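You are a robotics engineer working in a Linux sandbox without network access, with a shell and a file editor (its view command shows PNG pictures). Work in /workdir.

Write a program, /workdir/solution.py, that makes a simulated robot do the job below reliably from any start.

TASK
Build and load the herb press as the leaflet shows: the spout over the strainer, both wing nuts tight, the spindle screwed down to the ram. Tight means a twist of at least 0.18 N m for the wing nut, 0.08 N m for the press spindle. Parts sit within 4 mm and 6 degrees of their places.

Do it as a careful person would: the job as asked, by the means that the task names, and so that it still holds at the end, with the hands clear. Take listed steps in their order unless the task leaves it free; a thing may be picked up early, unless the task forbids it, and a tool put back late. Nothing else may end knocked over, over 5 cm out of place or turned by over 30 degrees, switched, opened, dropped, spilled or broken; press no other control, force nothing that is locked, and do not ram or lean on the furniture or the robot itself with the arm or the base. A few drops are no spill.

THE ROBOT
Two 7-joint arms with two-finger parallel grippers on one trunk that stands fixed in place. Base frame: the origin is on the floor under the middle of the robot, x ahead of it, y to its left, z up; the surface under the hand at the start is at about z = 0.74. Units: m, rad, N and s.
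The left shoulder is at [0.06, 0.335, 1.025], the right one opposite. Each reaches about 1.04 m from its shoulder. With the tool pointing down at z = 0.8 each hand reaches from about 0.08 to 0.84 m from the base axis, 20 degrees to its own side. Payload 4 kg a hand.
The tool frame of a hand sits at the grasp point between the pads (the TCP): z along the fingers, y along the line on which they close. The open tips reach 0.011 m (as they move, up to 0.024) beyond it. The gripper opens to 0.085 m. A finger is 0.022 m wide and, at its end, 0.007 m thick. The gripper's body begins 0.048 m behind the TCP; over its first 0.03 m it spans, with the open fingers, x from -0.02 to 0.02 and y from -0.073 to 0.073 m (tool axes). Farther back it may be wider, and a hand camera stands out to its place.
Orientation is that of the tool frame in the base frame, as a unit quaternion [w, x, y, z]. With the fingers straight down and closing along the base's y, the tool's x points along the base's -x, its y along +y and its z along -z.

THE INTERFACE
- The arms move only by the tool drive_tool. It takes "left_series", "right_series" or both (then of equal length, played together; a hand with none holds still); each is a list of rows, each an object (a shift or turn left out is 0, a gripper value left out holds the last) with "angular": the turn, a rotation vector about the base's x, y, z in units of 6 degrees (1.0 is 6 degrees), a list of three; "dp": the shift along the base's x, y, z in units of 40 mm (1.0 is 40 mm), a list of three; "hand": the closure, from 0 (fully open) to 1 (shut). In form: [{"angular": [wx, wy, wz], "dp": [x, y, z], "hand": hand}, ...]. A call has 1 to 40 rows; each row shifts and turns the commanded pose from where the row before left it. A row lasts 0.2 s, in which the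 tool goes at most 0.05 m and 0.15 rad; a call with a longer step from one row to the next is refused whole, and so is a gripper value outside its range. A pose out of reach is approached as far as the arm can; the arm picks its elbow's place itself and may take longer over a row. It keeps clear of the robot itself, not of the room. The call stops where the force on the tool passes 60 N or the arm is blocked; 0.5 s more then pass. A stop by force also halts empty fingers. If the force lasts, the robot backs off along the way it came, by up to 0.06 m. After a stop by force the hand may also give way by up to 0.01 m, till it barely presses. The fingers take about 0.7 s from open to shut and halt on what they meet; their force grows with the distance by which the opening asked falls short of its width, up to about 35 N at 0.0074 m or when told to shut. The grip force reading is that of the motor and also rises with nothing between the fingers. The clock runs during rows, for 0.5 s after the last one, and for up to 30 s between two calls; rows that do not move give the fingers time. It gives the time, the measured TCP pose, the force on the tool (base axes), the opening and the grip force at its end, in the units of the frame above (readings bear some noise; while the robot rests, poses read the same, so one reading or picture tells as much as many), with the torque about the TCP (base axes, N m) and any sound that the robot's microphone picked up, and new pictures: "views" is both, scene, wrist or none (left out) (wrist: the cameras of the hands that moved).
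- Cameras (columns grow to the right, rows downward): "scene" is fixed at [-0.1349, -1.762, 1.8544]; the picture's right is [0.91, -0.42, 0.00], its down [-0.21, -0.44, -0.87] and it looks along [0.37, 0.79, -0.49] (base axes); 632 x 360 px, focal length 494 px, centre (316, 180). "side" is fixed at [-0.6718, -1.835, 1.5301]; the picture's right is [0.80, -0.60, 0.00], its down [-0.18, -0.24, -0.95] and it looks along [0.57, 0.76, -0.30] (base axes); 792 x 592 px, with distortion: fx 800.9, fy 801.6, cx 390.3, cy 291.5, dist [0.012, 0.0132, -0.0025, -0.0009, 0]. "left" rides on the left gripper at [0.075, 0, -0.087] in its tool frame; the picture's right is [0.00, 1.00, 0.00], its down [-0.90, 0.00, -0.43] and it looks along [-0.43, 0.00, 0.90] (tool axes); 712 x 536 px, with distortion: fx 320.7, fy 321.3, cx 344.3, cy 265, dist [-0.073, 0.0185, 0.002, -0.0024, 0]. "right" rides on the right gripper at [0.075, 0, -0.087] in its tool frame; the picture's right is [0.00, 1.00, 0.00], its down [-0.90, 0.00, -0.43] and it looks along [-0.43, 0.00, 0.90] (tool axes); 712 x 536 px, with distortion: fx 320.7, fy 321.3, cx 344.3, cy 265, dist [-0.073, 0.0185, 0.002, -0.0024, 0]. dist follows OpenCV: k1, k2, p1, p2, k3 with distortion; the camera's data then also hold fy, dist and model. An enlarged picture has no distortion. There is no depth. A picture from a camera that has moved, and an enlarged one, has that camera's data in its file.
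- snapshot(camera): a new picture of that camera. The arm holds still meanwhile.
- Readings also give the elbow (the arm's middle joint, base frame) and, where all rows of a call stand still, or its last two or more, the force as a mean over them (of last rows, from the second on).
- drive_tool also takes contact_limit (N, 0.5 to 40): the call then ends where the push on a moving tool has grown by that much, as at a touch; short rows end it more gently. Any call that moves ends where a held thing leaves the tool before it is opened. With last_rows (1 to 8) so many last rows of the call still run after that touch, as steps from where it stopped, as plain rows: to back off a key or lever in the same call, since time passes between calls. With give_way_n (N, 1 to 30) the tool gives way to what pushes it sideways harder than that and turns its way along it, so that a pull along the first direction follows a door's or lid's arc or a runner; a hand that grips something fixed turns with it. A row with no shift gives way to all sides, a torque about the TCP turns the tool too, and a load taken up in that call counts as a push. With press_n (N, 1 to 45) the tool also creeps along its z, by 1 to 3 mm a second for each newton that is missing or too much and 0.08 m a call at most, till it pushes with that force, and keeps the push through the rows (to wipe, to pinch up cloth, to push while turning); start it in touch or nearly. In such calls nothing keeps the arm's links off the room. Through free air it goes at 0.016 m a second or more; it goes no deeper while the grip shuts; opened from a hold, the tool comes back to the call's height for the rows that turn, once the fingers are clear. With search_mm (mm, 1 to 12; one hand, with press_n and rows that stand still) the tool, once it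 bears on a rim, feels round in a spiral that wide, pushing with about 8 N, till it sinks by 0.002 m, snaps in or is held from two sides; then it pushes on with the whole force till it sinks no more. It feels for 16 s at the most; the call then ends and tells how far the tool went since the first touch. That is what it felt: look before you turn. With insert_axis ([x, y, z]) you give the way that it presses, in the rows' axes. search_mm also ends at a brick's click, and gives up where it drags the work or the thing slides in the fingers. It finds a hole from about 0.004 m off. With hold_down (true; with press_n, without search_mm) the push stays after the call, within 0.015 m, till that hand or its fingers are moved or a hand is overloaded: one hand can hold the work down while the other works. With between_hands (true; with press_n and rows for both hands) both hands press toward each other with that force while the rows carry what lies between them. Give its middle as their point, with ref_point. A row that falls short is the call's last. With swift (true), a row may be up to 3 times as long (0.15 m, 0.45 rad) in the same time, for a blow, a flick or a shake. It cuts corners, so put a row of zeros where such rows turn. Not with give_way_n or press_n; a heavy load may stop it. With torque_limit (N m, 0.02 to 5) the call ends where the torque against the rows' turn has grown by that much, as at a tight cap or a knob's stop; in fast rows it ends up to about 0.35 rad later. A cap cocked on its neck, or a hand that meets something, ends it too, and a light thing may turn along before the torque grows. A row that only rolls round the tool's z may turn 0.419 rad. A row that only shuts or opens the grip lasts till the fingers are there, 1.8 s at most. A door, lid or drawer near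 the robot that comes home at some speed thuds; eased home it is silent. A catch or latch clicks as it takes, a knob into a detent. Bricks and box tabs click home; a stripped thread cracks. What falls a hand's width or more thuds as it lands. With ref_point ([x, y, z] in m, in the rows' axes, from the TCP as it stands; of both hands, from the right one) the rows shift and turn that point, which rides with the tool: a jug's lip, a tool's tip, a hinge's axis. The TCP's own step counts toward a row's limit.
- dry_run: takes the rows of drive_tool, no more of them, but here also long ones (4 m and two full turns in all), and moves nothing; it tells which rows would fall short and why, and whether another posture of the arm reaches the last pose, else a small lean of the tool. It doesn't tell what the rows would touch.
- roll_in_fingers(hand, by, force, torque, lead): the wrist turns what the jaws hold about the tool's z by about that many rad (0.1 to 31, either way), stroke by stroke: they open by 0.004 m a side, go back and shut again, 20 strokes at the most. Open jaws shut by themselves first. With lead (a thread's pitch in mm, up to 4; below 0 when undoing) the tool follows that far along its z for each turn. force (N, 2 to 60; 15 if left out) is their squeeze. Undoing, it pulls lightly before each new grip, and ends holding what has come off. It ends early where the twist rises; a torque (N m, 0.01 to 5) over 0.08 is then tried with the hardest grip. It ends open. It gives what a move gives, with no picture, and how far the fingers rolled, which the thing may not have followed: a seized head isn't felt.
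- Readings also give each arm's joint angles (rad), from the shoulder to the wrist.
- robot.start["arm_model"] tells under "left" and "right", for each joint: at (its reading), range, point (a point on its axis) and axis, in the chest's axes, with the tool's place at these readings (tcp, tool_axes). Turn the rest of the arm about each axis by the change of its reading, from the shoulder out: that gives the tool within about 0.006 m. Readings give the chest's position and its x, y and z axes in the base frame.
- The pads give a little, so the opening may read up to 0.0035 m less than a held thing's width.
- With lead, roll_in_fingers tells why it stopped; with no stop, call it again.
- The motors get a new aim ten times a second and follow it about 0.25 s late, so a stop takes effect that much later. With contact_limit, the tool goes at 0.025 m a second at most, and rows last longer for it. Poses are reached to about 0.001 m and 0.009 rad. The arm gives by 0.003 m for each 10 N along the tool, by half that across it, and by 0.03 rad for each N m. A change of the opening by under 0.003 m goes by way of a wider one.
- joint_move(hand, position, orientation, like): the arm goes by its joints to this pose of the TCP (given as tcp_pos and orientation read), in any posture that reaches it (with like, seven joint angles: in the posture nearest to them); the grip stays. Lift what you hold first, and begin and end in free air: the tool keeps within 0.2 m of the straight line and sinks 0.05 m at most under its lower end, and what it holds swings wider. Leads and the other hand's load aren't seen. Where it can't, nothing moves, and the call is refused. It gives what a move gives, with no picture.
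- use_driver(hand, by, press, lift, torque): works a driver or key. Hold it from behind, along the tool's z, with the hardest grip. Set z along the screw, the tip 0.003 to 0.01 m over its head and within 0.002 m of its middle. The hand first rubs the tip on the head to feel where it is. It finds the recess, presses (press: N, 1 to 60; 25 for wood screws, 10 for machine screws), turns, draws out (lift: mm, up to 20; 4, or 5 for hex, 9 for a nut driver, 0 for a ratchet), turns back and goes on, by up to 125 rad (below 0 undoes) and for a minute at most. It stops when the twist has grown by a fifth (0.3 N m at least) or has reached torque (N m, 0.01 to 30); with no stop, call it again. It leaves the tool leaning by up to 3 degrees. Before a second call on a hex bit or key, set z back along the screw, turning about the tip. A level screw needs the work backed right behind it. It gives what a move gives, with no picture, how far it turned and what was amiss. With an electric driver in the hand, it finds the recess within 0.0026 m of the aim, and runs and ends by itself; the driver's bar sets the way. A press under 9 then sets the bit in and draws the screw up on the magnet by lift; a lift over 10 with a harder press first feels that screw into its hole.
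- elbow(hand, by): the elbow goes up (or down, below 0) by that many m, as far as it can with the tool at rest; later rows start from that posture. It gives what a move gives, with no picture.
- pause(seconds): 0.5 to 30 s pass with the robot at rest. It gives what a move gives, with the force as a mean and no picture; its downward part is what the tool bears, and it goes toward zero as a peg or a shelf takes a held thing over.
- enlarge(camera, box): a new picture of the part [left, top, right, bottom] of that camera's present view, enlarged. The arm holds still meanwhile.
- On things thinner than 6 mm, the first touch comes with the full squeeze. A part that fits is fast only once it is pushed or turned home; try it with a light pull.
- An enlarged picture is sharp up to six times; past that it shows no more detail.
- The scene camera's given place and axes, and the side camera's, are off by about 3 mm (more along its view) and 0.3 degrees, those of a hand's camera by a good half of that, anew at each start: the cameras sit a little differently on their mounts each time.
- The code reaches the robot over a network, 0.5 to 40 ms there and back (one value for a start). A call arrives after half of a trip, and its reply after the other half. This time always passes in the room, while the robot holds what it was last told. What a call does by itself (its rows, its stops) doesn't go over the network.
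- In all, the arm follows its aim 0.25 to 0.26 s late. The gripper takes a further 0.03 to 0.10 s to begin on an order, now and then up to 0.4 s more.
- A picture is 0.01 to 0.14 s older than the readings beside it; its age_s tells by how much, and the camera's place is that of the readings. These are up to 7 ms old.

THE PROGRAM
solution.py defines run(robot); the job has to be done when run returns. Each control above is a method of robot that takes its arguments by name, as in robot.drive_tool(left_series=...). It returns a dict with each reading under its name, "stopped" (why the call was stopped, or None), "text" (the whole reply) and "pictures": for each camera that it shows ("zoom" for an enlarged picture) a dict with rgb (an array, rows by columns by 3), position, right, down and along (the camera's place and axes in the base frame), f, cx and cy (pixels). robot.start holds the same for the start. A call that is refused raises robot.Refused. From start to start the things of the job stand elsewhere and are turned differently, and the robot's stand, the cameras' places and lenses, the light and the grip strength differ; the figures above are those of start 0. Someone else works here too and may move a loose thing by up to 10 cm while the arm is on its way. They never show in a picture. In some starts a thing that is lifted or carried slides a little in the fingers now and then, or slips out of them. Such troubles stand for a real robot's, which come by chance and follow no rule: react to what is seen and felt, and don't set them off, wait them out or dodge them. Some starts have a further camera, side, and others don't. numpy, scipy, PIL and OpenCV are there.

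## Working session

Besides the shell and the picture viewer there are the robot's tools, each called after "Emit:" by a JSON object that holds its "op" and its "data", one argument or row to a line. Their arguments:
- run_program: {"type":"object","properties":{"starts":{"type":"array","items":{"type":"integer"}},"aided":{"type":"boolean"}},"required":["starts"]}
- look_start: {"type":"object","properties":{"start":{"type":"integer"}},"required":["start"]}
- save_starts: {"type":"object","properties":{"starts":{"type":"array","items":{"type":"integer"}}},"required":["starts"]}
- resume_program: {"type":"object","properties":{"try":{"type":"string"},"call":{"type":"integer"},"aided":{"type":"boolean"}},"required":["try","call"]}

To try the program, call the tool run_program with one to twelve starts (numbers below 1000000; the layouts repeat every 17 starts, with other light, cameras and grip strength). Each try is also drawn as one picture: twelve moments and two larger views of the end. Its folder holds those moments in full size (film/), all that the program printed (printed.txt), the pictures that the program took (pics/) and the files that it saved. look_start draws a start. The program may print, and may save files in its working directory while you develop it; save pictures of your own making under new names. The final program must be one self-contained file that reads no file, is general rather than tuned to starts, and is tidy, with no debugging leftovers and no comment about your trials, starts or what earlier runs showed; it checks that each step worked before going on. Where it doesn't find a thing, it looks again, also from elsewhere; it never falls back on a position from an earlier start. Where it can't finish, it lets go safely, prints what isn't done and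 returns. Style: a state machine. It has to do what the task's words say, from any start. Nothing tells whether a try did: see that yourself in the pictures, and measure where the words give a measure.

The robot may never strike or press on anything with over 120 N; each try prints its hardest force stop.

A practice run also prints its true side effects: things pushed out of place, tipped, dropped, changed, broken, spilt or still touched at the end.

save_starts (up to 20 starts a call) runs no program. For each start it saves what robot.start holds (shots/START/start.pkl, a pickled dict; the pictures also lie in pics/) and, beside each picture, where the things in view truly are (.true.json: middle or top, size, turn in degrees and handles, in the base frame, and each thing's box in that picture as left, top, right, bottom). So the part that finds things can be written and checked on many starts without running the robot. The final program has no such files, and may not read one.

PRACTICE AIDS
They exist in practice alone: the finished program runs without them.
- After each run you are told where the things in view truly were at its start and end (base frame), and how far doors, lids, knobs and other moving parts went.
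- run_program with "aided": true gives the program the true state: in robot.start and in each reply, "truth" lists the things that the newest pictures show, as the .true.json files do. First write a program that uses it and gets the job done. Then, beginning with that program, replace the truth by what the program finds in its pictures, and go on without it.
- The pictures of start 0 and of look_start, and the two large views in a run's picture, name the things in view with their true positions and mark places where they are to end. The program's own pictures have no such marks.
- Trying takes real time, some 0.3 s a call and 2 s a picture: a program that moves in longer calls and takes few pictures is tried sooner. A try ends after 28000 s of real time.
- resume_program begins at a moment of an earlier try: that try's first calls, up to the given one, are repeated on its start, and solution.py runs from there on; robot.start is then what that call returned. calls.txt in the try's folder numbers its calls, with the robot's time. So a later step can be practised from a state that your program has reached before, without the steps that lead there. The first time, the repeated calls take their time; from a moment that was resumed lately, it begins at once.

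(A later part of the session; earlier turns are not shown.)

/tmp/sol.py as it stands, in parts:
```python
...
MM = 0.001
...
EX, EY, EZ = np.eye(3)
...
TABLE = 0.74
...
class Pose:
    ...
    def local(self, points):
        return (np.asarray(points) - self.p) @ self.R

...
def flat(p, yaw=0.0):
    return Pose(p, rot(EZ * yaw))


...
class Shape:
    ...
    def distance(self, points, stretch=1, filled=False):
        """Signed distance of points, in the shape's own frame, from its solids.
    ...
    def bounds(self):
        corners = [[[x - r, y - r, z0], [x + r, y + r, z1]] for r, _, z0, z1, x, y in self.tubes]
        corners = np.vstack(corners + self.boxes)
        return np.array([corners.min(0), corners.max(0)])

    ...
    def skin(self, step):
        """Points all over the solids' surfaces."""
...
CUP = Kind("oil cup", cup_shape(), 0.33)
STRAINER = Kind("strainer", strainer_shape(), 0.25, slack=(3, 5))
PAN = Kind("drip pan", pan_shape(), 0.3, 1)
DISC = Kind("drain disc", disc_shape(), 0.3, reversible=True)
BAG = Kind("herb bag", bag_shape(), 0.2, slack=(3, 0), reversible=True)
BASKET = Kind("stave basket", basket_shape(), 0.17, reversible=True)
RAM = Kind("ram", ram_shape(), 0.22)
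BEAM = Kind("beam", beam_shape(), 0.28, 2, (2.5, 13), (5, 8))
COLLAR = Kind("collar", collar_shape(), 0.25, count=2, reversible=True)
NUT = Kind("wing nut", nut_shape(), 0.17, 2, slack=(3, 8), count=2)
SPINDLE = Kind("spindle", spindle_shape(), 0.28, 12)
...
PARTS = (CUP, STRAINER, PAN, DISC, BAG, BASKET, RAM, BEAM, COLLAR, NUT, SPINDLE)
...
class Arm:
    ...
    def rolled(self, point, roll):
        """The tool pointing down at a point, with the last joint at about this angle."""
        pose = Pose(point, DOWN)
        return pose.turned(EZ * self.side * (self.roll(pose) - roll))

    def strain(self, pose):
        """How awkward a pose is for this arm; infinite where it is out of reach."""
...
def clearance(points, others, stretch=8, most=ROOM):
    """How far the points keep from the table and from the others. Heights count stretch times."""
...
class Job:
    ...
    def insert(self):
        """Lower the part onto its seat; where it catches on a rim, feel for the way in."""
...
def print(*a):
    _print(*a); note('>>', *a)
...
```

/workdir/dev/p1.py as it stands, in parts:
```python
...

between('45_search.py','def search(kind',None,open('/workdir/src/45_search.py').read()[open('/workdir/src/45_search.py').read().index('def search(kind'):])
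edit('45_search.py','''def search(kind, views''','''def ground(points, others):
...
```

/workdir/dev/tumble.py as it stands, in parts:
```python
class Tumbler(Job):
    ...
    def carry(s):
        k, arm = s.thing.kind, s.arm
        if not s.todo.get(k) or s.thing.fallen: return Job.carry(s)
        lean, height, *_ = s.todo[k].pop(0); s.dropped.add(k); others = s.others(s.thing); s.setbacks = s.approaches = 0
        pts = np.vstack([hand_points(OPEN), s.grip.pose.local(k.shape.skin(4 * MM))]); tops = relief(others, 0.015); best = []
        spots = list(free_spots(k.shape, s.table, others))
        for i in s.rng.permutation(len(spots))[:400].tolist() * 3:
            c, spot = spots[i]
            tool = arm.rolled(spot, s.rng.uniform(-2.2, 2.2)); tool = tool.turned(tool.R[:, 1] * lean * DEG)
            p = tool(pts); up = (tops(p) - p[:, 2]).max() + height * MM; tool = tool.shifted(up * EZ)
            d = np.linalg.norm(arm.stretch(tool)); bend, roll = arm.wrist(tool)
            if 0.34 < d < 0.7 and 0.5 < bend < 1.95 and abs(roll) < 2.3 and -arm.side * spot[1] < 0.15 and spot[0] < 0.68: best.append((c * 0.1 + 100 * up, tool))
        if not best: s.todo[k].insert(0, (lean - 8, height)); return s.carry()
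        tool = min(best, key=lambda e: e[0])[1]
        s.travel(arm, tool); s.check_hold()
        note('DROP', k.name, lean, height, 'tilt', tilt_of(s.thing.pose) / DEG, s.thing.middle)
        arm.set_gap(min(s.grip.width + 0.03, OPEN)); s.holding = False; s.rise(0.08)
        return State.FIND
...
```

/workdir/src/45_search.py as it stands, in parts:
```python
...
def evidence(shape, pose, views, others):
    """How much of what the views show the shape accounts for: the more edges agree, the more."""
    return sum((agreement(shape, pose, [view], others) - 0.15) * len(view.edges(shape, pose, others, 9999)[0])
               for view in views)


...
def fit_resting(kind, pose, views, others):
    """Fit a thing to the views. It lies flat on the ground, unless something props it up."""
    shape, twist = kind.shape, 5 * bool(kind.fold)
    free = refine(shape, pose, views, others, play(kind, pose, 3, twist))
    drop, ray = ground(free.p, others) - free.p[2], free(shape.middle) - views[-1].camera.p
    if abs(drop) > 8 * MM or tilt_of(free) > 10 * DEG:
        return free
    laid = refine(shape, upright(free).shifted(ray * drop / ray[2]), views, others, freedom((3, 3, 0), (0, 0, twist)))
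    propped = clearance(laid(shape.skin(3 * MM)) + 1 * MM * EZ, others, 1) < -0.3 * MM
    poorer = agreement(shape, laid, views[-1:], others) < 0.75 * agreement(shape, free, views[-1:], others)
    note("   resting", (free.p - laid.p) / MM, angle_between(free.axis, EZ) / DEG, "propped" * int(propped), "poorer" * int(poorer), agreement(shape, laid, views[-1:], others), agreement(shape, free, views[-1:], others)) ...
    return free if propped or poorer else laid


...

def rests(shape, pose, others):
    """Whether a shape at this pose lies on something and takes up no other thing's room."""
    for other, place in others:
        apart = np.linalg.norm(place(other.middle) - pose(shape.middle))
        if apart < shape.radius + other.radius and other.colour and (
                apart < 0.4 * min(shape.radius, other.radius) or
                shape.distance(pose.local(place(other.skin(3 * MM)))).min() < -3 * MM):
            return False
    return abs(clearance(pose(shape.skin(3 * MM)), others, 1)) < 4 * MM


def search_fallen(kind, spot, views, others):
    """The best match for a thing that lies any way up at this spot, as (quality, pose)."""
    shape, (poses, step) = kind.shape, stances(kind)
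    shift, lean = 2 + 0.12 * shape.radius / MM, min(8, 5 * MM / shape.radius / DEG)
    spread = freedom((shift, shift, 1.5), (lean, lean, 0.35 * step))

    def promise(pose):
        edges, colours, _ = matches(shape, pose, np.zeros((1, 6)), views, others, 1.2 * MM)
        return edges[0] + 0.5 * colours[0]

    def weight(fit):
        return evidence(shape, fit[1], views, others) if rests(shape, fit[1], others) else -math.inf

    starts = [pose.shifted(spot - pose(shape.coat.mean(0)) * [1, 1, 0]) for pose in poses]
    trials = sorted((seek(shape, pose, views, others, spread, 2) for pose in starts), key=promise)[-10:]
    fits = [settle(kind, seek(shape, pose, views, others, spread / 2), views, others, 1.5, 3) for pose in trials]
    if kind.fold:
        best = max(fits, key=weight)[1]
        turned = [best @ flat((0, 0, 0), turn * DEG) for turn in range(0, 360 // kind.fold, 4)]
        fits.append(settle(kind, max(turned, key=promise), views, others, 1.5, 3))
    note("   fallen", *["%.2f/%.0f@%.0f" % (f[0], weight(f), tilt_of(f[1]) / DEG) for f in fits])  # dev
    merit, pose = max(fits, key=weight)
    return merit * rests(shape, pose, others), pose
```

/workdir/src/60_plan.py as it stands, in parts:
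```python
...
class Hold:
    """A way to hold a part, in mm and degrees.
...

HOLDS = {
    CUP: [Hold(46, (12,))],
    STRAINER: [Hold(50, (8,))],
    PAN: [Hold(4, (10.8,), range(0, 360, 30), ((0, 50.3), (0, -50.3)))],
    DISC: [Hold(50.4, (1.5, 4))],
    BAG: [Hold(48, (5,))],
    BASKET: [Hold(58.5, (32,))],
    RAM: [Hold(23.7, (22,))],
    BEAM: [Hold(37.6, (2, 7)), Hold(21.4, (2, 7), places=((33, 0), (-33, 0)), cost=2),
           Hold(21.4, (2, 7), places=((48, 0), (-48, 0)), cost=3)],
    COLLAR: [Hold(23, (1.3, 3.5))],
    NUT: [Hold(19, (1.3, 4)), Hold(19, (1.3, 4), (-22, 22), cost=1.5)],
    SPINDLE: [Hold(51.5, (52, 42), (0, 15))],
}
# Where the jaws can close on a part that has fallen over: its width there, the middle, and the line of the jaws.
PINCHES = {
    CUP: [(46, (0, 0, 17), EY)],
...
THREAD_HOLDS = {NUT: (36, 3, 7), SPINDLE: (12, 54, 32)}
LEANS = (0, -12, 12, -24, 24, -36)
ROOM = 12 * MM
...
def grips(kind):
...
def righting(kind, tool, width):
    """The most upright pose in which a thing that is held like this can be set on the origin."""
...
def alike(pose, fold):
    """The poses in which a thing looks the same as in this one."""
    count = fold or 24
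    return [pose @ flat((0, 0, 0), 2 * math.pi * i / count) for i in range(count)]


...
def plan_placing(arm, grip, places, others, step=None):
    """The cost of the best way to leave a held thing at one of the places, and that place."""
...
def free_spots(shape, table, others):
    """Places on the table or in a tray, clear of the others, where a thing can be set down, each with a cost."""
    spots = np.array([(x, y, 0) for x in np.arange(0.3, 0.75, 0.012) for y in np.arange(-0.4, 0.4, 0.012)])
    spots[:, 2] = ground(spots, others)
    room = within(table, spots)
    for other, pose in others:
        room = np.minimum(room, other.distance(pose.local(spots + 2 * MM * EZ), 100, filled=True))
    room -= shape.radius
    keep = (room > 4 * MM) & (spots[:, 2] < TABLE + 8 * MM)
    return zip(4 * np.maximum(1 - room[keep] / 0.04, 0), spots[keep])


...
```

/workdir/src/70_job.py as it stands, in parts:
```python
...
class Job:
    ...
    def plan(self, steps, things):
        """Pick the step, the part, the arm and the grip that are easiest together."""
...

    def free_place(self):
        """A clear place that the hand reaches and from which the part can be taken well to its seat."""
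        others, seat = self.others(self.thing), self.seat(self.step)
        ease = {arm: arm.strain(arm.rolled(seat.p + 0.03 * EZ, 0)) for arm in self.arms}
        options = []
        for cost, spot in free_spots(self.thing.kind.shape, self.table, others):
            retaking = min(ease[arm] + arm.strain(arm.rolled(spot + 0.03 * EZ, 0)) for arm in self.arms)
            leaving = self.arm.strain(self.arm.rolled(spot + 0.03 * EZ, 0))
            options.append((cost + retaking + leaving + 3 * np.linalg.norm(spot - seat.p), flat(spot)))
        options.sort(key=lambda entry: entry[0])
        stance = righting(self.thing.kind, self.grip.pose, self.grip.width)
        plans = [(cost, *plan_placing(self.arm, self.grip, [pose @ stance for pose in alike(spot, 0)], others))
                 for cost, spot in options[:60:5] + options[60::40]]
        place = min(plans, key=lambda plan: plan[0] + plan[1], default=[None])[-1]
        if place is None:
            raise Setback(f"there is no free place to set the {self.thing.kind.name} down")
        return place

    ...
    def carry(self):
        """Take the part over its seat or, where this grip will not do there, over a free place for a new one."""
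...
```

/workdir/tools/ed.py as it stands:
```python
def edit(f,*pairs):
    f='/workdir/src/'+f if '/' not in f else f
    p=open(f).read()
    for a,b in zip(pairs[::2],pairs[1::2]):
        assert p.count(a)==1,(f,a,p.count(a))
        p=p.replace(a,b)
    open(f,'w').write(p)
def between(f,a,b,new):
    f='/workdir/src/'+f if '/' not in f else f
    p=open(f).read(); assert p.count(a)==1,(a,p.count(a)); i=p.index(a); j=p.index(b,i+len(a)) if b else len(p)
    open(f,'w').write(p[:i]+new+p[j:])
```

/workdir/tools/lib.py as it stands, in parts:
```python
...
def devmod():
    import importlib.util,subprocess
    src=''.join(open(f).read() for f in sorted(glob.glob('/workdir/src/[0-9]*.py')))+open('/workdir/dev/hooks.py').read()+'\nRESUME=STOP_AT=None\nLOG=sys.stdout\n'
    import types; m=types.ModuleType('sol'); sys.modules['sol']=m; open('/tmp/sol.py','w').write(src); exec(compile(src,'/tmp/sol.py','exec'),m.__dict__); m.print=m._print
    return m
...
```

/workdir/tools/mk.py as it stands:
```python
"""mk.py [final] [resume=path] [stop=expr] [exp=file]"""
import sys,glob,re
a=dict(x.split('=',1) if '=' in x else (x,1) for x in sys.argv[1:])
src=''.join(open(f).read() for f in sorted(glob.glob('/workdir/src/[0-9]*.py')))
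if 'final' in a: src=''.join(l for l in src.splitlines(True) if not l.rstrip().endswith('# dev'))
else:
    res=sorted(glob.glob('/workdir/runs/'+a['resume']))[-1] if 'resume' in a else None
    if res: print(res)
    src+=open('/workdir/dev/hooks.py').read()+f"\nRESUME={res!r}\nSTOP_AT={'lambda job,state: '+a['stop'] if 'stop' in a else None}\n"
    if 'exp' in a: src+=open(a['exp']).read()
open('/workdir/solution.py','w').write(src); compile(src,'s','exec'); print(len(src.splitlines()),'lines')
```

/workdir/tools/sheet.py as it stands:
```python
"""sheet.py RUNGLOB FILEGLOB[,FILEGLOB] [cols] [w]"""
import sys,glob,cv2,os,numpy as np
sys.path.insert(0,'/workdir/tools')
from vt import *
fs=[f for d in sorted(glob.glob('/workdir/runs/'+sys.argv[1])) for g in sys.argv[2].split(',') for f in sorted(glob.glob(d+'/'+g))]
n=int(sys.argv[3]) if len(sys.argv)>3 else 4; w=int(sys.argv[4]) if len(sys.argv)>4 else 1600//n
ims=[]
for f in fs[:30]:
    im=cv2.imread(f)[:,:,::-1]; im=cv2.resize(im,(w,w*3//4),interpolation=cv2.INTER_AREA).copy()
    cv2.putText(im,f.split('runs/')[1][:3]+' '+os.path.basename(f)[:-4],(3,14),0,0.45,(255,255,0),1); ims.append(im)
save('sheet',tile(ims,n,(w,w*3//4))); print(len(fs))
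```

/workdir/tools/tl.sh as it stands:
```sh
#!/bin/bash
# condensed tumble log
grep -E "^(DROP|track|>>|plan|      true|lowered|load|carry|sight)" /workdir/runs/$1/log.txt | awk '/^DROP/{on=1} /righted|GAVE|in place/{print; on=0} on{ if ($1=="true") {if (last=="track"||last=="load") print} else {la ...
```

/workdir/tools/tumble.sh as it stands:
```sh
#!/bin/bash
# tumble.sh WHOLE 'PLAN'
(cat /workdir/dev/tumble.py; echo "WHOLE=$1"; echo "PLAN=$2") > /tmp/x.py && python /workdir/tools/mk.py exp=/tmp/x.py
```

```bash
cd /workdir; python - <<'E'
import sys; sys.path.insert(0,'tools')
from ed import *
between('src/60_plan.py','HOLDS = {\n    CUP','# Where the jaws can close','''HOLDS = {
    CUP: [Hold(46, (12, 20))],
    STRAINER: [Hold(50, (8, 12))],
    PAN: [Hold(4, (10.8,), range(0, 360, 30), ((0, 50.3), (0, -50.3)))],
    DISC: [Hold(50.4, (1.5, 4, 7))],
    BAG: [Hold(48, (5, 8))],
    BASKET: [Hold(58.5, (32, 43))],
    RAM: [Hold(23.7, (22, 30))],
    BEAM: [Hold(37.6, (2, 7)), Hold(21.4, (2, 7), places=((33, 0), (-33, 0)), cost=2),
           Hold(21.4, (2, 7), places=((48, 0), (-48, 0)), cost=3)],
    COLLAR: [Hold(23, (1.3, 3.5)), Hold(23, (1.3,), places=((5, 0), (-5, 0)), cost=4)],
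    NUT: [Hold(19, (1.3, 4)), Hold(19, (1.3,), (-22, 22), cost=1.5), Hold(46.8, (6, 9.5), (90,), cost=3),
          Hold(3.9, (11, 13.5), places=((15, 0), (-15, 0)), cost=4)],
    SPINDLE: [Hold(51.5, (52, 42), (0, 15))],
}
''')
edit('src/60_plan.py','LEANS = (0, -12, 12, -24, 24, -36)','LEANS = (0, -12, 12, -24, 24, -36, 36, -50)')
E
python - <<'E'
import sys; sys.path.insert(0,'/workdir/tools')
from lib import *
S=devmod(); from sol import *
for k in PARTS:
    import collections
    print(k.name,[(w,sorted(set(round(math.degrees(math.asin(-g.pose.R[2,0]))) for g in grips(k) if abs(g.width/MM-w)<.01)),sum(abs(g.width/MM-w)<.01 for g in grips(k))) for w in set(h.width for h in HOLDS[k])])
E
(timeout 550 python dev/t41.py 1 6 030_start28 030_start30 024_start25 > /tmp/a.txt 2>&1 & timeout 550 python dev/t41.py 2 6 030_start31 030_start32 030_start33 > /tmp/b.txt 2>&1; wait); cat /tmp/a.txt /tmp/b.txt | cut -c1-200 | grep -E "^(0|collar|wing|drain)"
```

```text
oil cup [(46, [-50, -36, -24, -12, 0, 12, 24, 36], 16)]
strainer [(50, [-50, -36, -24, -12, 0, 12, 24, 36], 16)]
drip pan [(4, [-50, -36, -24, -12, 0, 12, 24, 36], 176)]
drain disc [(50.4, [-50, -36, -24, -12, 0, 12, 24, 36], 24)]
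herb bag [(48, [-50, -36, -24, -12, 0, 12, 24, 36], 16)]
stave basket [(58.5, [-50, -36, -24, -12, 0, 12, 24, 36], 16)]
ram [(23.7, [-50, -36, -24, -12, 0, 12, 24, 36], 16)]
beam [(21.4, [-50, -36, -24, -12, 0, 12, 24, 36], 64), (37.6, [-50, -36, -24, -12, 0, 12, 24, 36], 16)]
collar [(23, [-50, -36, -24, -12, 0, 12, 24, 36], 32)]
wing nut [(3.9, [-50, -36, -24, -12, 0, 12, 24, 36], 32), (19, [-50, -36, -24, -12, 0, 12, 24, 36], 32), (46.8, [-50, -36, -24, -12, 0, 12, 24, 36], 16)]
spindle [(51.5, [-50, -36, -24, -12, 0, 12, 24, 36], 32)]
drain disc    n  18 none  0 tight  0 relay  0  median cost 3.1  time 2.0 max 4.5
collar        n  36 none  0 tight  0 relay  0  median cost 4.6  time 9.9 max 32.9
wing nut      n  36 none  1 tight  0 relay  7  median cost 1.7  time 0.6 max 6.0
030_start28 wing nut [ 0.624 -0.086  0.752] -150 [('press frame', 11), ('drip pan', 4), ('beam', 5), ('drain disc', 31), ('herb bag', 34), ('stave basket', 27)]
drain disc    n  18 none  0 tight  0 relay  0  median cost 3.3  time 2.8 max 12.7
collar        n  36 none  0 tight  1 relay  0  median cost 3.9  time 4.7 max 24.7
wing nut      n  36 none  1 tight  0 relay 10  median cost 3.8  time 1.7 max 7.6
030_start31 wing nut [0.529 0.133 0.752] -144 [('press frame', 6), ('drip pan', 8), ('beam', 24), ('drain disc', 35), ('herb bag', 37), ('strainer', 6), ('oil cup', 8), ('stave basket', 32), ('ram', 6
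```

```bash
cd /workdir; python - <<'E'
import sys; sys.path.insert(0,'tools')
from ed import *
between('src/45_search.py','def rests(shape','def search_fallen(','''def repose(shape, pose, others):
    """How surely a shape at this pose lies on something and takes up no other thing's room, from 0 to 1."""
    for other, place in others:
        apart = np.linalg.norm(place(other.middle) - pose(shape.middle))
        if apart < shape.radius + other.radius and other.colour and (
                apart < 0.4 * min(shape.radius, other.radius) or
                shape.distance(pose.local(place(other.skin(3 * MM)))).min() < -3 * MM):
            return 0
    return 1 / (1 + (clearance(pose(shape.skin(3 * MM)), others, 1) / (4.5 * MM)) ** 4)


''')
edit('src/45_search.py','return evidence(shape, fit[1], views, others) if rests(shape, fit[1], others) else -math.inf','return evidence(shape, fit[1], views, others) * repose(shape, fit[1], others)',
'merit * rests(shape','merit * repose(shape',
'    return free if propped or poorer else laid','    return free if (propped or poorer) and drop < 1.5 * MM else laid')
E
grep -HE "^(found again|poor)" runs/030_start{28,30,31,32,33}/log.txt runs/024*/log.txt runs/018*/log.txt | cut -c1-150; grep -hE "^sight" runs/030_start{28,30,31,32,33}/log.txt runs/024*/log.txt runs/018*/log.txt | awk '{for(i=1;i<=NF;i++) if($i ~ /^\[/){print $(i-1), $2,$3; break}}' | sort -n | head -8; cat dev/t33.py
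```

```text
runs/030_start28/log.txt:poor drain disc 0 1
runs/030_start30/log.txt:poor wing nut 0.043 1
runs/030_start32/log.txt:poor collar 0.00796 1
runs/024_start24/log.txt:poor leaflet 0.0304 1
runs/024_start24/log.txt:found again leaflet 0.359 [0.8754 -0.0913 0.7400] [0.60 57.84 -0.02]
0.112 wing nut
0.152 collar 0.152
0.154 collar 0.154
0.159 wing nut
0.167 collar 0.167
0.171 collar 0.171
0.172 wing nut
0.18 collar 0.18
"""t33.py GLOB: redo the close search on saved tracks"""
import sys; sys.path.insert(0,'/workdir/tools')
from lib import *
S=devmod(); MM=1e-3; from sol import *
import time
ims=[]
for g in sys.argv[1:]:
  for f in sorted(glob.glob('runs/'+g+'.pkl')):
    d=S.load(f); k=d['kind']; others=[(a.shape,p) for a,p in d['others']]; t=time.time()
    T=[t_ for t_ in d['truth'] or [] if t_['name'].split()[-1]==k.name.split()[-1] and np.linalg.norm((t_['centre']-d['spot'])[:2])<.06]
    q,p=search_fallen(k,d['spot'],d['close'],others)
    print(f[5:-4],'q %.2f tilt %.0f'%(q,tilt_of(p)/DEG),[(t_['tilt'],fmt((t_['centre']-p(k.shape.middle))/MM)) for t_ in T],'%.0fs'%(time.time()-t))
    ims+=[overlay(S,v,[(k.shape,p)],others=others) for v in d['close']]
save('a',tile(ims[:16],4,(400,300)))
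```

```bash
cd /workdir; grep -vE "^      \." runs/030_start32/log.txt | awk '/the beam is in place/{on=1} on' | grep -E "^(>>|##|track|check|      true|load|lowered)" | cut -c1-140 | head -48
```

```text
>> the beam is in place
## CHOOSE beam call 164 real 444 cpu 88
## APPROACH collar call 164 real 452 cpu 93
      true [-0.54 -0.30 -0.40] yaw -48 tilt 0 foot 0.745 
## GRASP collar call 167 real 461 cpu 94
      true [-0.56 -0.40 -0.40] yaw -48 tilt 0 foot 0.745 
## CARRY collar call 171 real 467 cpu 95
>> carry: the right arm was stopped: stopped in row 13 (right hand): the held thing left the tool; the commanded pose is now the measured on
## RECOVER collar call 172 real 471 cpu 95
## CHECK collar call 174 real 473 cpu 95
check 0.16 [2.44 -0.24 -0.04] 0.0487 -60
check 0.135 [2.52 0.21 -0.01] 0.0739 -60
>> check: the collar is not seen in its place
## RECOVER collar call 178 real 482 cpu 97
## FIND collar call 179 real 484 cpu 97
track collar [0.5796 -0.2325 0.7419] 0.561 [0.5795 -0.2322 0.7449] tilt 0.745
      true [0.50 0.15 -0.87] yaw 65 tilt 180 foot 0.74 
## CHOOSE  call 187 real 510 cpu 106
## APPROACH collar call 187 real 525 cpu 117
      true [-0.06 -0.39 -0.40] yaw -130 tilt 0 foot 0.74 
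## GRASP collar call 190 real 549 cpu 120
      true [-0.13 -0.45 -0.40] yaw -130 tilt 0 foot 0.74 
## CARRY collar call 194 real 560 cpu 121
>> carry: the right arm was stopped: stopped in row 8 (right hand): the held thing left the tool; the commanded pose is now the measured one
## RECOVER collar call 195 real 562 cpu 122
## FIND collar call 197 real 565 cpu 122
track collar [0.7640 -0.2200 0.7400] 0.362 [0.7603 -0.2221 0.7518] tilt 90.1
      true [0.70 0.10 0.20] yaw -174 tilt 90 foot 0.737 
## CHOOSE  call 205 real 597 cpu 130
## APPROACH collar call 205 real 628 cpu 153
      true [0.65 0.11 -0.40] yaw 65 tilt 180 foot 0.74 
## GRASP collar call 208 real 670 cpu 164
      true [0.56 0.14 -0.40] yaw 65 tilt 180 foot 0.74 
## CARRY collar call 212 real 685 cpu 165
## ALIGN collar call 213 real 692 cpu 166
      true [0.27 -0.07 0.12] yaw -90 tilt 0 foot 0.74 
load 0.447 [0.09 -0.02 0.12] [0.00 -0.16 -0.00]
      true [-0.35 0.72 0.22] yaw 72 tilt 179 foot 0.947 
load 0.476 [-0.01 0.01 -0.04] [0.01 -0.14 -0.00]
      true [0.05 0.13 0.45] yaw 72 tilt 179 foot 0.93 
## INSERT collar call 217 real 701 cpu 168
lowered [-0.09 0.16 -0.26]
## CHECK collar call 220 real 710 cpu 168
check 0.571 [-0.23 -0.11 0.01] 0.209 180
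      true [-0.57 0.06 -0.54] yaw 72 tilt 180 foot 0.909 
>> the collar is in place
## CHOOSE collar call 221 real 712 cpu 168
## APPROACH collar call 221 real 720 cpu 176
```

```bash
cd /workdir; tools/tumble.sh False '{STRAINER:[(90,2,24)],PAN:[(90,2,24)],BEAM:[(90,2,24)],NUT:[(40,80),(70,60)],CUP:[(90,10,36)]}'
```

```text
2249 lines
```

Emit:
{"op": "run_program", "data": {
  "starts": [2,6],
  "aided": true
}}

```text
start 2: the program crashed; ended at 261 s after 81 calls; force stops 0; side effects: press beam is still touched; picture: runs/031_start2/film.png
truly, at the start (base frame, m): press frame middle [0.566, 0.053, 0.833], turned 143.0 degrees; oil cup middle [0.349, -0.002, 0.755], turned 174.0 degrees; brass strainer middle [0.36, 0.161, 0.749], turned -47.0 degrees; drip pan middle [0.489, 0.303, 0.757], turned -53.0 degrees; drain disc middle [0.414, 0.531, 0.745], turned -105.0 degrees; herb bag middle [0.388, 0.435, 0.757], turned -17.0 degrees; stave basket middle [0.366, -0.085, 0.767], turned 147.0 degrees; press ram middle [0.582, -0.203, 0.766], turned -121.0 degrees; press beam middle [0.459, -0.432, 0.75], turned -176.0 degrees; brass collar middle [0.37, 0.055, 0.744], turned -12.0 degrees; brass collar middle [0.689, -0.123, 0.744], turned -124.0 degrees; wing nut middle [0.423, -0.239, 0.755], turned 159.0 degrees; wing nut middle [0.31, -0.259, 0.75], turned 85.0 degrees; press spindle middle [0.47, -0.324, 0.784], turned 88.0 degrees; teal parts tray middle [0.493, 0.346, 0.746], turned -88.0 degrees; cream parts tray middle [0.495, -0.265, 0.76], turned -90.0 degrees
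truly, at the end (base frame, m): press frame middle [0.566, 0.053, 0.833], turned 143.0 degrees; oil cup middle [0.349, -0.002, 0.755], turned 174.0 degrees; brass strainer middle [0.421, -0.099, 0.749], turned -130.0 degrees; drip pan middle [0.565, 0.258, 0.762], turned -31.0 degrees; drain disc middle [0.414, 0.531, 0.745], turned -105.0 degrees; herb bag middle [0.388, 0.435, 0.757], turned -17.0 degrees; stave basket middle [0.366, -0.085, 0.767], turned 146.0 degrees; press ram middle [0.582, -0.203, 0.766], turned -121.0 degrees; press beam middle [0.459, -0.433, 0.75], turned -176.0 degrees; brass collar middle [0.37, 0.055, 0.744], turned -12.0 degrees; brass collar middle [0.689, -0.123, 0.744], turned -124.0 degrees; wing nut middle [0.423, -0.239, 0.755], turned 159.0 degrees; wing nut middle [0.31, -0.259, 0.75], turned 85.0 degrees; press spindle middle [0.47, -0.324, 0.784], turned 88.0 degrees; cream parts tray middle [0.495, -0.265, 0.76], turned -90.0 degrees; green face cloth middle [0.68, -0.475, 0.771]
righted strainer real 190
righted drip pan real 306
Traceback (most recent call last):
  File "solution.py", line 2246, in run
    try: job.run()
         ~~~~~~~^^
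  File "solution.py", line 1572, in run
    state = getattr(self, state.name.lower())()
  File "solution.py", line 2237, in carry
    if not best: s.todo[k].insert(0, (lean - 8, height)); return s.carry()
                                                                 ~~~~~~~^^
  File "solution.py", line 2237, in carry
    if not best: s.todo[k].insert(0, (lean - 8, height)); return s.carry()
                                                                 ~~~~~~~^^
  File "solution.py", line 2237, in carry
    if not best: s.todo[k].insert(0, (lean - 8, height)); return s.carry()
                                                                 ~~~~~~~^^
  File "solution.py", line 2229, in carry
    pts = np.vstack([hand_points(OPEN), s.grip.pose.local(k.shape.skin(4 * MM))]); tops = relief(others, 0.015); best = []
                                                                                          ~~~~~~^^^^^^^^^^^^^^^
  File "solution.py", line 973, in relief
    np.maximum.at(heights, cells(points), points[:, 2])
                           ~~~~~^^^^^^^^
  File "solution.py", line 968, in cells
    return tuple(np.clip(np.rint(points[:, :2] / cell + [100, 200]).astype(int), 0, size - 1).T)
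                 ~~~~~~~^^^^^^^^^^^^^^^^^^^^^^^^^^^^^^^^^^^^^^^^^^^^^^^^^^^^^^^^^^^^^^^^^^^^^
RecursionError: maximum recursion depth exceeded

start 6: the program crashed; ended at 174 s after 56 calls; force stops 0; side effects: press pan is still touched; picture: runs/031_start6/film.png
truly, at the start (base frame, m): press frame middle [0.613, -0.053, 0.833], turned 83.0 degrees; oil cup middle [0.453, 0.002, 0.755], turned -173.0 degrees; brass strainer middle [0.607, 0.12, 0.749], turned -77.0 degrees; drip pan middle [0.563, 0.345, 0.757], turned -106.0 degrees; drain disc middle [0.506, 0.227, 0.75], turned 3.0 degrees; herb bag middle [0.604, 0.228, 0.757], turned -15.0 degrees; stave basket middle [0.647, -0.28, 0.772], turned 104.0 degrees; press ram middle [0.545, -0.261, 0.766], turned -141.0 degrees; press beam middle [0.577, -0.397, 0.767], turned 160.0 degrees; brass collar middle [0.546, -0.359, 0.749], turned 82.0 degrees; brass collar middle [0.667, -0.398, 0.749], turned -49.0 degrees; wing nut middle [0.553, -0.523, 0.75], turned -172.0 degrees; wing nut middle [0.464, -0.28, 0.755], turned -100.0 degrees; press spindle middle [0.403, -0.096, 0.779], turned -68.0 degrees; cream parts tray middle [0.545, -0.315, 0.76], turned -90.0 degrees; teal parts tray middle [0.544, 0.302, 0.746], turned -89.0 degrees
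truly, at the end (base frame, m): press frame middle [0.613, -0.053, 0.833], turned 83.0 degrees; oil cup middle [0.453, 0.002, 0.755], turned -173.0 degrees; brass strainer middle [0.606, 0.08, 0.751], turned 70.0 degrees; drip pan middle [0.562, 0.343, 0.757], turned -104.0 degrees; drain disc middle [0.506, 0.227, 0.75], turned 3.0 degrees; herb bag middle [0.604, 0.228, 0.757], turned -15.0 degrees; stave basket middle [0.647, -0.28, 0.772], turned 104.0 degrees; press ram middle [0.545, -0.261, 0.766], turned -141.0 degrees; press beam middle [0.577, -0.397, 0.767], turned 160.0 degrees; brass collar middle [0.546, -0.359, 0.749], turned 82.0 degrees; brass collar middle [0.667, -0.398, 0.749], turned -49.0 degrees; wing nut middle [0.553, -0.523, 0.75], turned -172.0 degrees; wing nut middle [0.464, -0.28, 0.755], turned -100.0 degrees; press spindle middle [0.403, -0.096, 0.779], turned -68.0 degrees; teal parts tray middle [0.544, 0.302, 0.746], turned -89.0 degrees; cream muslin middle [0.73, 0.504, 0.757]
righted strainer real 193
Traceback (most recent call last):
  File "solution.py", line 2246, in run
    try: job.run()
         ~~~~~~~^^
  File "solution.py", line 1572, in run
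    state = getattr(self, state.name.lower())()
  File "solution.py", line 2237, in carry
    if not best: s.todo[k].insert(0, (lean - 8, height)); return s.carry()
                                                                 ~~~~~~~^^
  File "solution.py", line 2237, in carry
    if not best: s.todo[k].insert(0, (lean - 8, height)); return s.carry()
                                                                 ~~~~~~~^^
  File "solution.py", line 2237, in carry
    if not best: s.todo[k].insert(0, (lean - 8, height)); return s.carry()
                                                                 ~~~~~~~^^
  File "solution.py", line 2229, in carry
    pts = np.vstack([hand_points(OPEN), s.grip.pose.local(k.shape.skin(4 * MM))]); tops = relief(others, 0.015); best = []
                                                                                          ~~~~~~^^^^^^^^^^^^^^^
  File "solution.py", line 973, in relief
    np.maximum.at(heights, cells(points), points[:, 2])
                           ~~~~~^^^^^^^^
  File "solution.py", line 968, in cells
    return tuple(np.clip(np.rint(points[:, :2] / cell + [100, 200]).astype(int), 0, size - 1).T)
                 ~~~~~~~^^^^^^^^^^^^^^^^^^^^^^^^^^^^^^^^^^^^^^^^^^^^^^^^^^^^^^^^^^^^^^^^^^^^^
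RecursionError: maximum recursion depth exceeded
```

```bash
cd /workdir; tools/tl.sh '031_start2' | head -50; tools/tl.sh '031_start6' | head -30; python tools/sheet.py '031*' 'v*track*.jpg' 4
```

```text
DROP strainer 90 2 tilt 114 [0.4394 -0.0669 0.9402]
track strainer [0.4210 -0.0991 0.7399] 0.429 [0.4212 -0.0992 0.7486] tilt 0.132
      true [-0.17 0.20 0.37] yaw -130 tilt 0 foot 0.74 
>> righted strainer real 190
DROP drip pan 58 2 tilt 82.1 [0.5695 0.3160 0.8102]
track drip pan [0.5681 0.2627 0.7484] 0.522 [0.5652 0.2580 0.7613] tilt 5.17
      true [-0.21 -0.00 0.73] yaw -31 tilt 5 foot 0.742 
>> righted drip pan real 306
DROP strainer 90 2 tilt 114 [0.6175 0.0818 0.8291]
track strainer [0.6061 0.0789 0.7425] 0.424 [0.6061 0.0791 0.7507] tilt 6.21
      true [-0.08 0.93 0.35] yaw 70 tilt 6 foot 0.739 
>> righted strainer real 193
3
```

View /workdir/view/sheet.png

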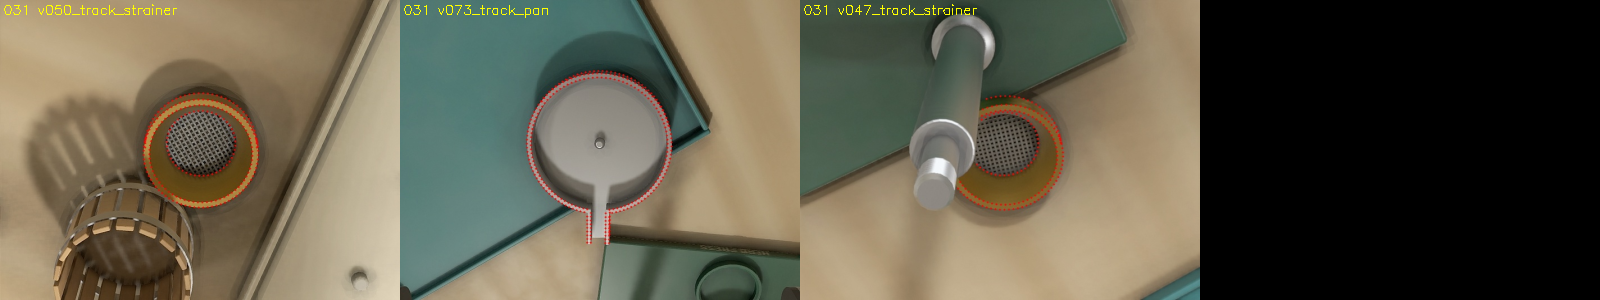

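```bash
cd /workdir; python - <<'E'
import sys; sys.path.insert(0,'tools')
from ed import *
edit('src/60_plan.py','''    """Places on the table or in a tray, clear of the others, where a thing can be set down, each with a cost."""''',
'''    """Places on the table or in a tray where a thing may fit between the others, each with a cost."""''',
'''    room -= shape.radius
    keep = (room > 4 * MM) & (spots[:, 2] < TABLE + 8 * MM)
    return zip(4 * np.maximum(1 - room[keep] / 0.04, 0), spots[keep])''',
'''    keep = (room > shape.bounds[1, :2].min() + 6 * MM) & (spots[:, 2] < TABLE + 8 * MM)
    return zip(4 * np.maximum(1 - (room[keep] - shape.radius) / 0.04, 0), spots[keep])''')
between('src/70_job.py','    def free_place(self):','        if place is None','''    def free_place(self):
        """A clear place that the hand reaches and from which the part can be taken well to its seat."""
        kind, others, seat = self.thing.kind, self.others(self.thing), self.seat(self.step)
        ease = {arm: arm.strain(arm.rolled(seat.p + 0.03 * EZ, 0)) for arm in self.arms}
        options = []
        for cost, spot in free_spots(kind.shape, self.table, others):
            retaking = min(ease[arm] + arm.strain(arm.rolled(spot + 0.03 * EZ, 0)) for arm in self.arms)
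            leaving = self.arm.strain(self.arm.rolled(spot + 0.03 * EZ, 0))
            options.append((cost + retaking + leaving + 3 * np.linalg.norm(spot - seat.p), flat(spot)))
        options.sort(key=lambda entry: entry[0])
        stance, skin, plans = righting(kind, self.grip.pose, self.grip.width), kind.shape.skin(6 * MM), []
        for cost, spot in options[:60:5] + options[60::40]:
            places = [pose @ stance for pose in alike(spot, 0)]
            clear = [place for place in places if clearance(place(skin) + MM * EZ, others) > 5 * MM]
            plans.append((cost, *plan_placing(self.arm, self.grip, clear, others)))
        place = min(plans, key=lambda plan: plan[0] + plan[1], default=[None])[-1]
''')
edit('dev/tumble.py',"        if not best: s.todo[k].insert(0, (lean - 8, height)); return s.carry()\n","        if not best and abs(lean) > 8: s.todo[k].insert(0, (lean - math.copysign(8, lean), height)); return s.carry()\n",
"best.append((c * 0.1 + 100 * up, tool))","best.append((c * 0.5 + 100 * up, tool))",".tolist() * 3",".tolist() * 5")
E
tools/tumble.sh False '{STRAINER:[(-90,2,-50)],PAN:[(-90,2,-50)],BEAM:[(-90,2,-50)],NUT:[(40,80),(70,60)],CUP:[(-90,2,-50)]}'
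```

```text
2250 lines
```

Emit:
{"op": "run_program", "data": {
  "starts": [2,6],
  "aided": true
}}

```text
start 2: the program ran to its end; ended at 1224 s after 295 calls; force stops 0; side effects: press strainer on the floor; press beam on the floor; picture: runs/032_start2/film.png
truly, at the start (base frame, m): press frame middle [0.566, 0.053, 0.833], turned 143.0 degrees; oil cup middle [0.349, -0.002, 0.755], turned 174.0 degrees; brass strainer middle [0.36, 0.161, 0.749], turned -47.0 degrees; drip pan middle [0.489, 0.303, 0.757], turned -53.0 degrees; drain disc middle [0.414, 0.531, 0.745], turned -105.0 degrees; herb bag middle [0.388, 0.435, 0.757], turned -17.0 degrees; stave basket middle [0.366, -0.085, 0.767], turned 147.0 degrees; press ram middle [0.582, -0.203, 0.766], turned -121.0 degrees; press beam middle [0.459, -0.432, 0.75], turned -176.0 degrees; brass collar middle [0.37, 0.055, 0.744], turned -12.0 degrees; brass collar middle [0.689, -0.123, 0.744], turned -124.0 degrees; wing nut middle [0.423, -0.239, 0.755], turned 159.0 degrees; wing nut middle [0.31, -0.259, 0.75], turned 85.0 degrees; press spindle middle [0.47, -0.324, 0.784], turned 88.0 degrees; teal parts tray middle [0.493, 0.346, 0.746], turned -88.0 degrees; cream parts tray middle [0.495, -0.265, 0.76], turned -90.0 degrees
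truly, at the end (base frame, m): press frame middle [0.566, 0.053, 0.833], turned 143.0 degrees; oil cup middle [0.568, 0.332, 0.76], turned -29.0 degrees; brass strainer middle [0.285, 0.13, 0.009], turned -76.0 degrees; drip pan middle [0.418, 0.321, 0.757], turned 125.0 degrees; drain disc middle [0.414, 0.531, 0.745], turned -105.0 degrees; herb bag middle [0.388, 0.435, 0.757], turned -17.0 degrees; stave basket middle [0.366, -0.085, 0.767], turned 147.0 degrees; press ram middle [0.582, -0.203, 0.766], turned -121.0 degrees; press beam middle [0.258, 0.094, 0.045], turned -137.0 degrees; brass collar middle [0.37, 0.055, 0.744], turned -12.0 degrees; brass collar middle [0.689, -0.123, 0.744], turned -124.0 degrees; wing nut middle [0.604, -0.303, 0.755], turned -94.0 degrees; wing nut middle [0.31, -0.259, 0.75], turned 85.0 degrees; press spindle middle [0.47, -0.324, 0.784], turned 88.0 degrees; teal parts tray middle [0.493, 0.346, 0.746], turned -88.0 degrees; green face cloth middle [0.68, -0.475, 0.771]
find: the strainer is not to be seen
find: the strainer is not to be seen
GAVE UP strainer
righted drip pan real 528
choose: there is no way to take hold of the beam
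find: the beam is not to be seen
GAVE UP beam
righted wing nut real 1733
righted oil cup real 1843
The press is built and loaded.

start 6: the program ran to its end; ended at 1432 s after 358 calls; force stops 0; side effects: none; picture: runs/032_start6/film.png
truly, at the start (base frame, m): press frame middle [0.613, -0.053, 0.833], turned 83.0 degrees; oil cup middle [0.453, 0.002, 0.755], turned -173.0 degrees; brass strainer middle [0.607, 0.12, 0.749], turned -77.0 degrees; drip pan middle [0.563, 0.345, 0.757], turned -106.0 degrees; drain disc middle [0.506, 0.227, 0.75], turned 3.0 degrees; herb bag middle [0.604, 0.228, 0.757], turned -15.0 degrees; stave basket middle [0.647, -0.28, 0.772], turned 104.0 degrees; press ram middle [0.545, -0.261, 0.766], turned -141.0 degrees; press beam middle [0.577, -0.397, 0.767], turned 160.0 degrees; brass collar middle [0.546, -0.359, 0.749], turned 82.0 degrees; brass collar middle [0.667, -0.398, 0.749], turned -49.0 degrees; wing nut middle [0.553, -0.523, 0.75], turned -172.0 degrees; wing nut middle [0.464, -0.28, 0.755], turned -100.0 degrees; press spindle middle [0.403, -0.096, 0.779], turned -68.0 degrees; cream parts tray middle [0.545, -0.315, 0.76], turned -90.0 degrees; teal parts tray middle [0.544, 0.302, 0.746], turned -89.0 degrees
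truly, at the end (base frame, m): press frame middle [0.613, -0.053, 0.833], turned 83.0 degrees; oil cup middle [0.449, -0.008, 0.755], turned 179.0 degrees; brass strainer middle [0.484, 0.116, 0.749], turned 54.0 degrees; drip pan middle [0.497, 0.258, 0.762], turned -139.0 degrees; drain disc middle [0.503, 0.223, 0.75], turned 2.0 degrees; herb bag middle [0.604, 0.228, 0.757], turned -15.0 degrees; stave basket middle [0.647, -0.28, 0.772], turned 104.0 degrees; press ram middle [0.545, -0.261, 0.766], turned -141.0 degrees; press beam middle [0.392, 0.038, 0.75], turned 59.0 degrees; brass collar middle [0.546, -0.359, 0.749], turned 82.0 degrees; brass collar middle [0.667, -0.398, 0.749], turned -49.0 degrees; wing nut middle [0.553, -0.523, 0.75], turned -172.0 degrees; wing nut middle [0.745, 0.133, 0.75], turned 172.0 degrees; press spindle middle [0.403, -0.096, 0.779], turned -68.0 degrees; cream parts tray middle [0.545, -0.315, 0.76], turned -90.0 degrees; teal parts tray middle [0.544, 0.302, 0.746], turned -89.0 degrees
righted strainer real 200
righted drip pan real 269
find: the beam is not to be seen
righted beam real 1345
righted wing nut real 1686
grasp: the right arm falls short
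find: the right arm falls short
find: the right arm falls short
find: the right arm falls short
find: the right arm falls short
find: the right arm falls short
find: the right arm falls short
find: the right arm falls short
find: the right arm falls short
find: the right arm falls short
find: the right arm falls short
find: the right arm falls short
Not done: oil cup
```

```bash
cd /workdir; tools/tl.sh '032_start2' | cut -c1-110 | head -70; echo; tools/tl.sh '032_start6' | cut -c1-110| grep -v "falls short" | head -70
```

```text
DROP strainer -90 2 tilt 140 [0.3771 0.1597 0.8550]
track strainer [0.3720 0.0600 0.7485] 0.00315 [0.3719 0.0562 0.7844] tilt 119
track strainer [0.3800 0.2040 0.7400] 0.0949 [0.3838 0.2123 0.7758] tilt 73.5
track strainer [0.4040 0.4320 0.7690] 0.0171 [0.3930 0.4425 0.7824] tilt 60.4
track strainer [0.3840 -0.1280 0.7400] 0.102 [0.3890 -0.1433 0.7690] tilt 95.5
track strainer [0.5760 0.1800 0.7400] 0.0666 [0.5617 0.1817 0.7680] tilt 109
track strainer [0.3320 0.2680 0.7400] 0.065 [0.3371 0.2685 0.7717] tilt 79.4
>> find: the strainer is not to be seen
track strainer [0.3680 0.0520 0.7485] 0.0355 [0.3741 0.0545 0.7787] tilt 125
track strainer [0.3880 0.4320 0.7690] 0.0048 [0.3903 0.4419 0.7787] tilt 67.2
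track strainer [0.4560 -0.4280 0.7596] 0.0992 [0.4603 -0.4259 0.7828] tilt 124
track strainer [0.6840 -0.1240 0.7487] 0.00132 [0.6831 -0.1196 0.7879] tilt 126
track strainer [0.6160 0.0000 0.9254] 0.0911 [0.6224 -0.0068 0.9476] tilt 57
track strainer [0.3640 -0.0560 0.7400] 0.0214 [0.3625 -0.0570 0.7598] tilt 95.9
>> find: the strainer is not to be seen
>> GAVE UP strainer
DROP drip pan -90 2 tilt 140 [0.5294 0.3176 0.8758]
track drip pan [0.4138 0.3179 0.7450] 0.504 [0.4182 0.3209 0.7572] tilt 0.567
      true [-0.22 0.08 -0.18] yaw 125 tilt 0 foot 0.745 
>> righted drip pan real 528
DROP beam -90 2 tilt 140 [0.3996 0.1362 0.8825]
track beam [0.4960 0.0320 0.7515] 0.203 [0.5111 -0.0078 0.7712] tilt 84
>> choose: there is no way to take hold of the beam
track beam [0.5760 -0.0280 0.7515] 0.0323 [0.5284 -0.0214 0.7657] tilt 87.8
track beam [0.4680 0.0480 0.7515] 0.121 [0.4748 0.0192 0.7693] tilt 83.4
track beam [0.5320 0.1360 0.7515] 0.0213 [0.5040 0.0968 0.7708] tilt 90.9
track beam [0.6280 0.0600 0.7515] 0.115 [0.6308 0.1211 0.7648] tilt 67.2
track beam [0.5480 0.0120 0.8029] 0.126 [0.5193 0.0030 0.8129] tilt 114
track beam [0.7080 -0.4760 0.7400] 0.0604 [0.6911 -0.4495 0.7620] tilt 106
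>> find: the beam is not to be seen
>> GAVE UP beam
DROP wing nut 40 80 tilt 39.8 [0.4175 0.1382 0.8384]
track wing nut [0.4734 0.1237 0.7552] 0.101 [0.4732 0.1237 0.7653] tilt 21.7
      true [2.82 -1.74 -9.31] yaw -14 tilt 161 foot 0.739 
track wing nut [0.4760 0.1240 0.7400] 0.228 [0.4759 0.1226 0.7558] tilt 160
      true [0.06 -0.64 0.22] yaw -14 tilt 161 foot 0.739 
plan right cost 96.9 grip 68.2 0.019 direct False open 0.033 yaw -13.8 lean 49.6
plan right cost 96.5 grip 68.2 0.019 direct False open 0.033 yaw -13.9 lean 49
carry False [0.4766 -0.0809 0.7630] tool yaw -30
load 0.368 [0.00 0.08 -0.23] [0.40 4.92 -0.23]
      true [-0.38 -0.04 -1.16] yaw -45 tilt 90 foot 0.759 
lowered [-0.46 0.13 1.82]
track wing nut [0.4948 -0.0908 0.7415] 0.415 [0.4950 -0.0908 0.7509] tilt 0.221
      true [-0.97 -0.16 -0.86] yaw 151 tilt 0 foot 0.74 
plan right cost 0.483 grip 0 0.019 direct True open 0.033 yaw 151 lean 0
plan right cost 0.481 grip 0 0.019 direct True open 0.033 yaw 151 lean 0
DROP wing nut 70 60 tilt 69.7 [0.6078 -0.3261 0.8251]
track wing nut [0.6045 -0.3027 0.7459] 0.402 [0.6047 -0.3030 0.7551] tilt 0.4
      true [-0.66 -0.02 -0.13] yaw -94 tilt 0 foot 0.745 
>> righted wing nut real 1733
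DROP oil cup -90 2 tilt 140 [0.5615 0.3025 0.8587]
track oil cup [0.5680 0.3323 0.7423] 0.277 [0.5678 0.3318 0.7567] tilt 0.412
      true [0.24 0.20 3.31] yaw -29 tilt 180 foot 0.745 
>> righted oil cup real 1843

DROP strainer -90 2 tilt 140 [0.4059 0.0537 0.8562]
track strainer [0.4768 0.1058 0.7396] 0.47 [0.4766 0.1055 0.7491] tilt 0.289
      true [0.37 0.49 -0.07] yaw 54 tilt 0 foot 0.74 
>> righted strainer real 200
DROP drip pan -90 2 tilt 140 [0.6321 0.3035 0.8710]
track drip pan [0.5005 0.2539 0.7503] 0.609 [0.4970 0.2576 0.7622] tilt 8.92
      true [0.03 0.38 -0.19] yaw -139 tilt 9 foot 0.737 
>> righted drip pan real 269
DROP beam -90 2 tilt 140 [0.4262 -0.3609 0.8621]
track beam [0.6360 -0.1520 0.7515] 0.179 [0.6056 -0.1604 0.7714] tilt 102
track beam [0.4400 -0.4080 0.7450] 0.329 [0.4301 -0.3576 0.7573] tilt 170
      true [0.90 0.55 -0.26] yaw -79 tilt 171 foot 0.74 
plan right cost 80.8 grip 48 0.0376 direct False open 0.0446 yaw 102 lean 48.4
plan right cost 80.6 grip 48 0.0376 direct False open 0.0446 yaw 102 lean 48.2
carry False [0.4161 0.0633 0.8286] tool yaw -30
load 0.668 [-0.10 0.04 -0.01] [-0.56 -0.36 0.27]
      true [-0.36 0.31 0.07] yaw -33 tilt 71 foot 0.76 
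lowered [1.18 -1.68 0.21]
track beam [0.5520 -0.0880 0.7515] 0.064 [0.5229 -0.0767 0.7659] tilt 101
track beam [0.5520 0.0320 0.7515] 0.0434 [0.5613 0.0193 0.7610] tilt 7.59
track beam [0.6360 -0.1320 0.7515] 0.177 [0.6076 -0.1595 0.7696] tilt 99.1
track beam [0.6400 -0.0640 0.7515] 0.000203 [0.6111 -0.0959 0.7529] tilt 113
track beam [0.5880 0.0160 0.9255] 0.0198 [0.5913 0.0444 0.9423] tilt 57
track beam [0.6480 -0.5240 0.7400] 0.0624 [0.7008 -0.4879 0.7688] tilt 112
>> find: the beam is not to be seen
track beam [0.5400 -0.1160 0.7515] 0.105 [0.5265 -0.0798 0.7686] tilt 80.2
track beam [0.6360 -0.1240 0.7515] 0.000826 [0.6036 -0.1490 0.7438] tilt 167
track beam [0.6560 0.0120 0.7515] 0.144 [0.6264 0.0552 0.7704] tilt 106
track beam [0.5480 0.0280 0.7515] 0.0388 [0.5613 0.0194 0.7638] tilt 18.3
track beam [0.4520 0.0800 0.7400] 0.319 [0.4915 0.0592 0.7546] tilt 175
      true [0.47 0.85 -0.65] yaw -28 tilt 175 foot 0.736 
plan right cost 76.6 grip 46 0.0376 direct False open 0.0516 yaw 152 lean 54.9
plan right cost 76.3 grip 46 0.0376 direct False open 0.0516 yaw 152 lean 54.8
carry False [0.4273 0.0959 0.8287] tool yaw 60
load 0.761 [0.00 -0.02 0.08] [0.47 -0.09 0.12]
      true [-0.42 0.06 1.09] yaw 58 tilt 70 foot 0.762 
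lowered [-0.28 0.53 -1.18]
track beam [0.3917 0.0376 0.7400] 0.651 [0.3916 0.0376 0.7495] tilt 0.797
      true [0.44 0.35 0.46] yaw 59 tilt 0 foot 0.74 
>> righted beam real 1345
DROP wing nut 40 80 tilt 40.1 [0.6798 0.1108 0.8353]
track wing nut [0.7267 0.0950 0.7506] 0.198 [0.7265 0.0948 0.7507] tilt 179
      true [0.50 0.19 -0.69] yaw -18 tilt 180 foot 0.74 
plan left cost 71.8 grip 45 0.019 direct False open 0.033 yaw -18.7 lean 49.3
plan left cost 72 grip 45 0.019 direct False open 0.033 yaw -19 lean 49.1
carry False [0.4866 0.0506 0.7575] tool yaw 45
load 0.352 [0.20 -0.01 0.02] [0.42 0.34 -0.18]
      true [0.47 0.41 -1.07] yaw -136 tilt 72 foot 0.754 
lowered [0.48 0.92 0.49]
track wing nut [0.4943 0.0583 0.7423] 0.556 [0.4944 0.0587 0.7512] tilt 0.224
      true [0.59 0.30 -1.19] yaw -136 tilt 0 foot 0.74 
plan right cost 2.08 grip 0 0.019 direct True open 0.033 yaw -136 lean 0
plan right cost 1.86 grip 0 0.019 direct True open 0.033 yaw -136 lean 0
DROP wing nut 70 60 tilt 70.4 [0.6885 0.1409 0.8352]
track wing nut [0.7445 0.1326 0.7414] 0.357 [0.7447 0.1322 0.7513] tilt 0.635
      true [0.26 0.76 -1.26] yaw 172 tilt 0 foot 0.74 
>> righted wing nut real 1686
```

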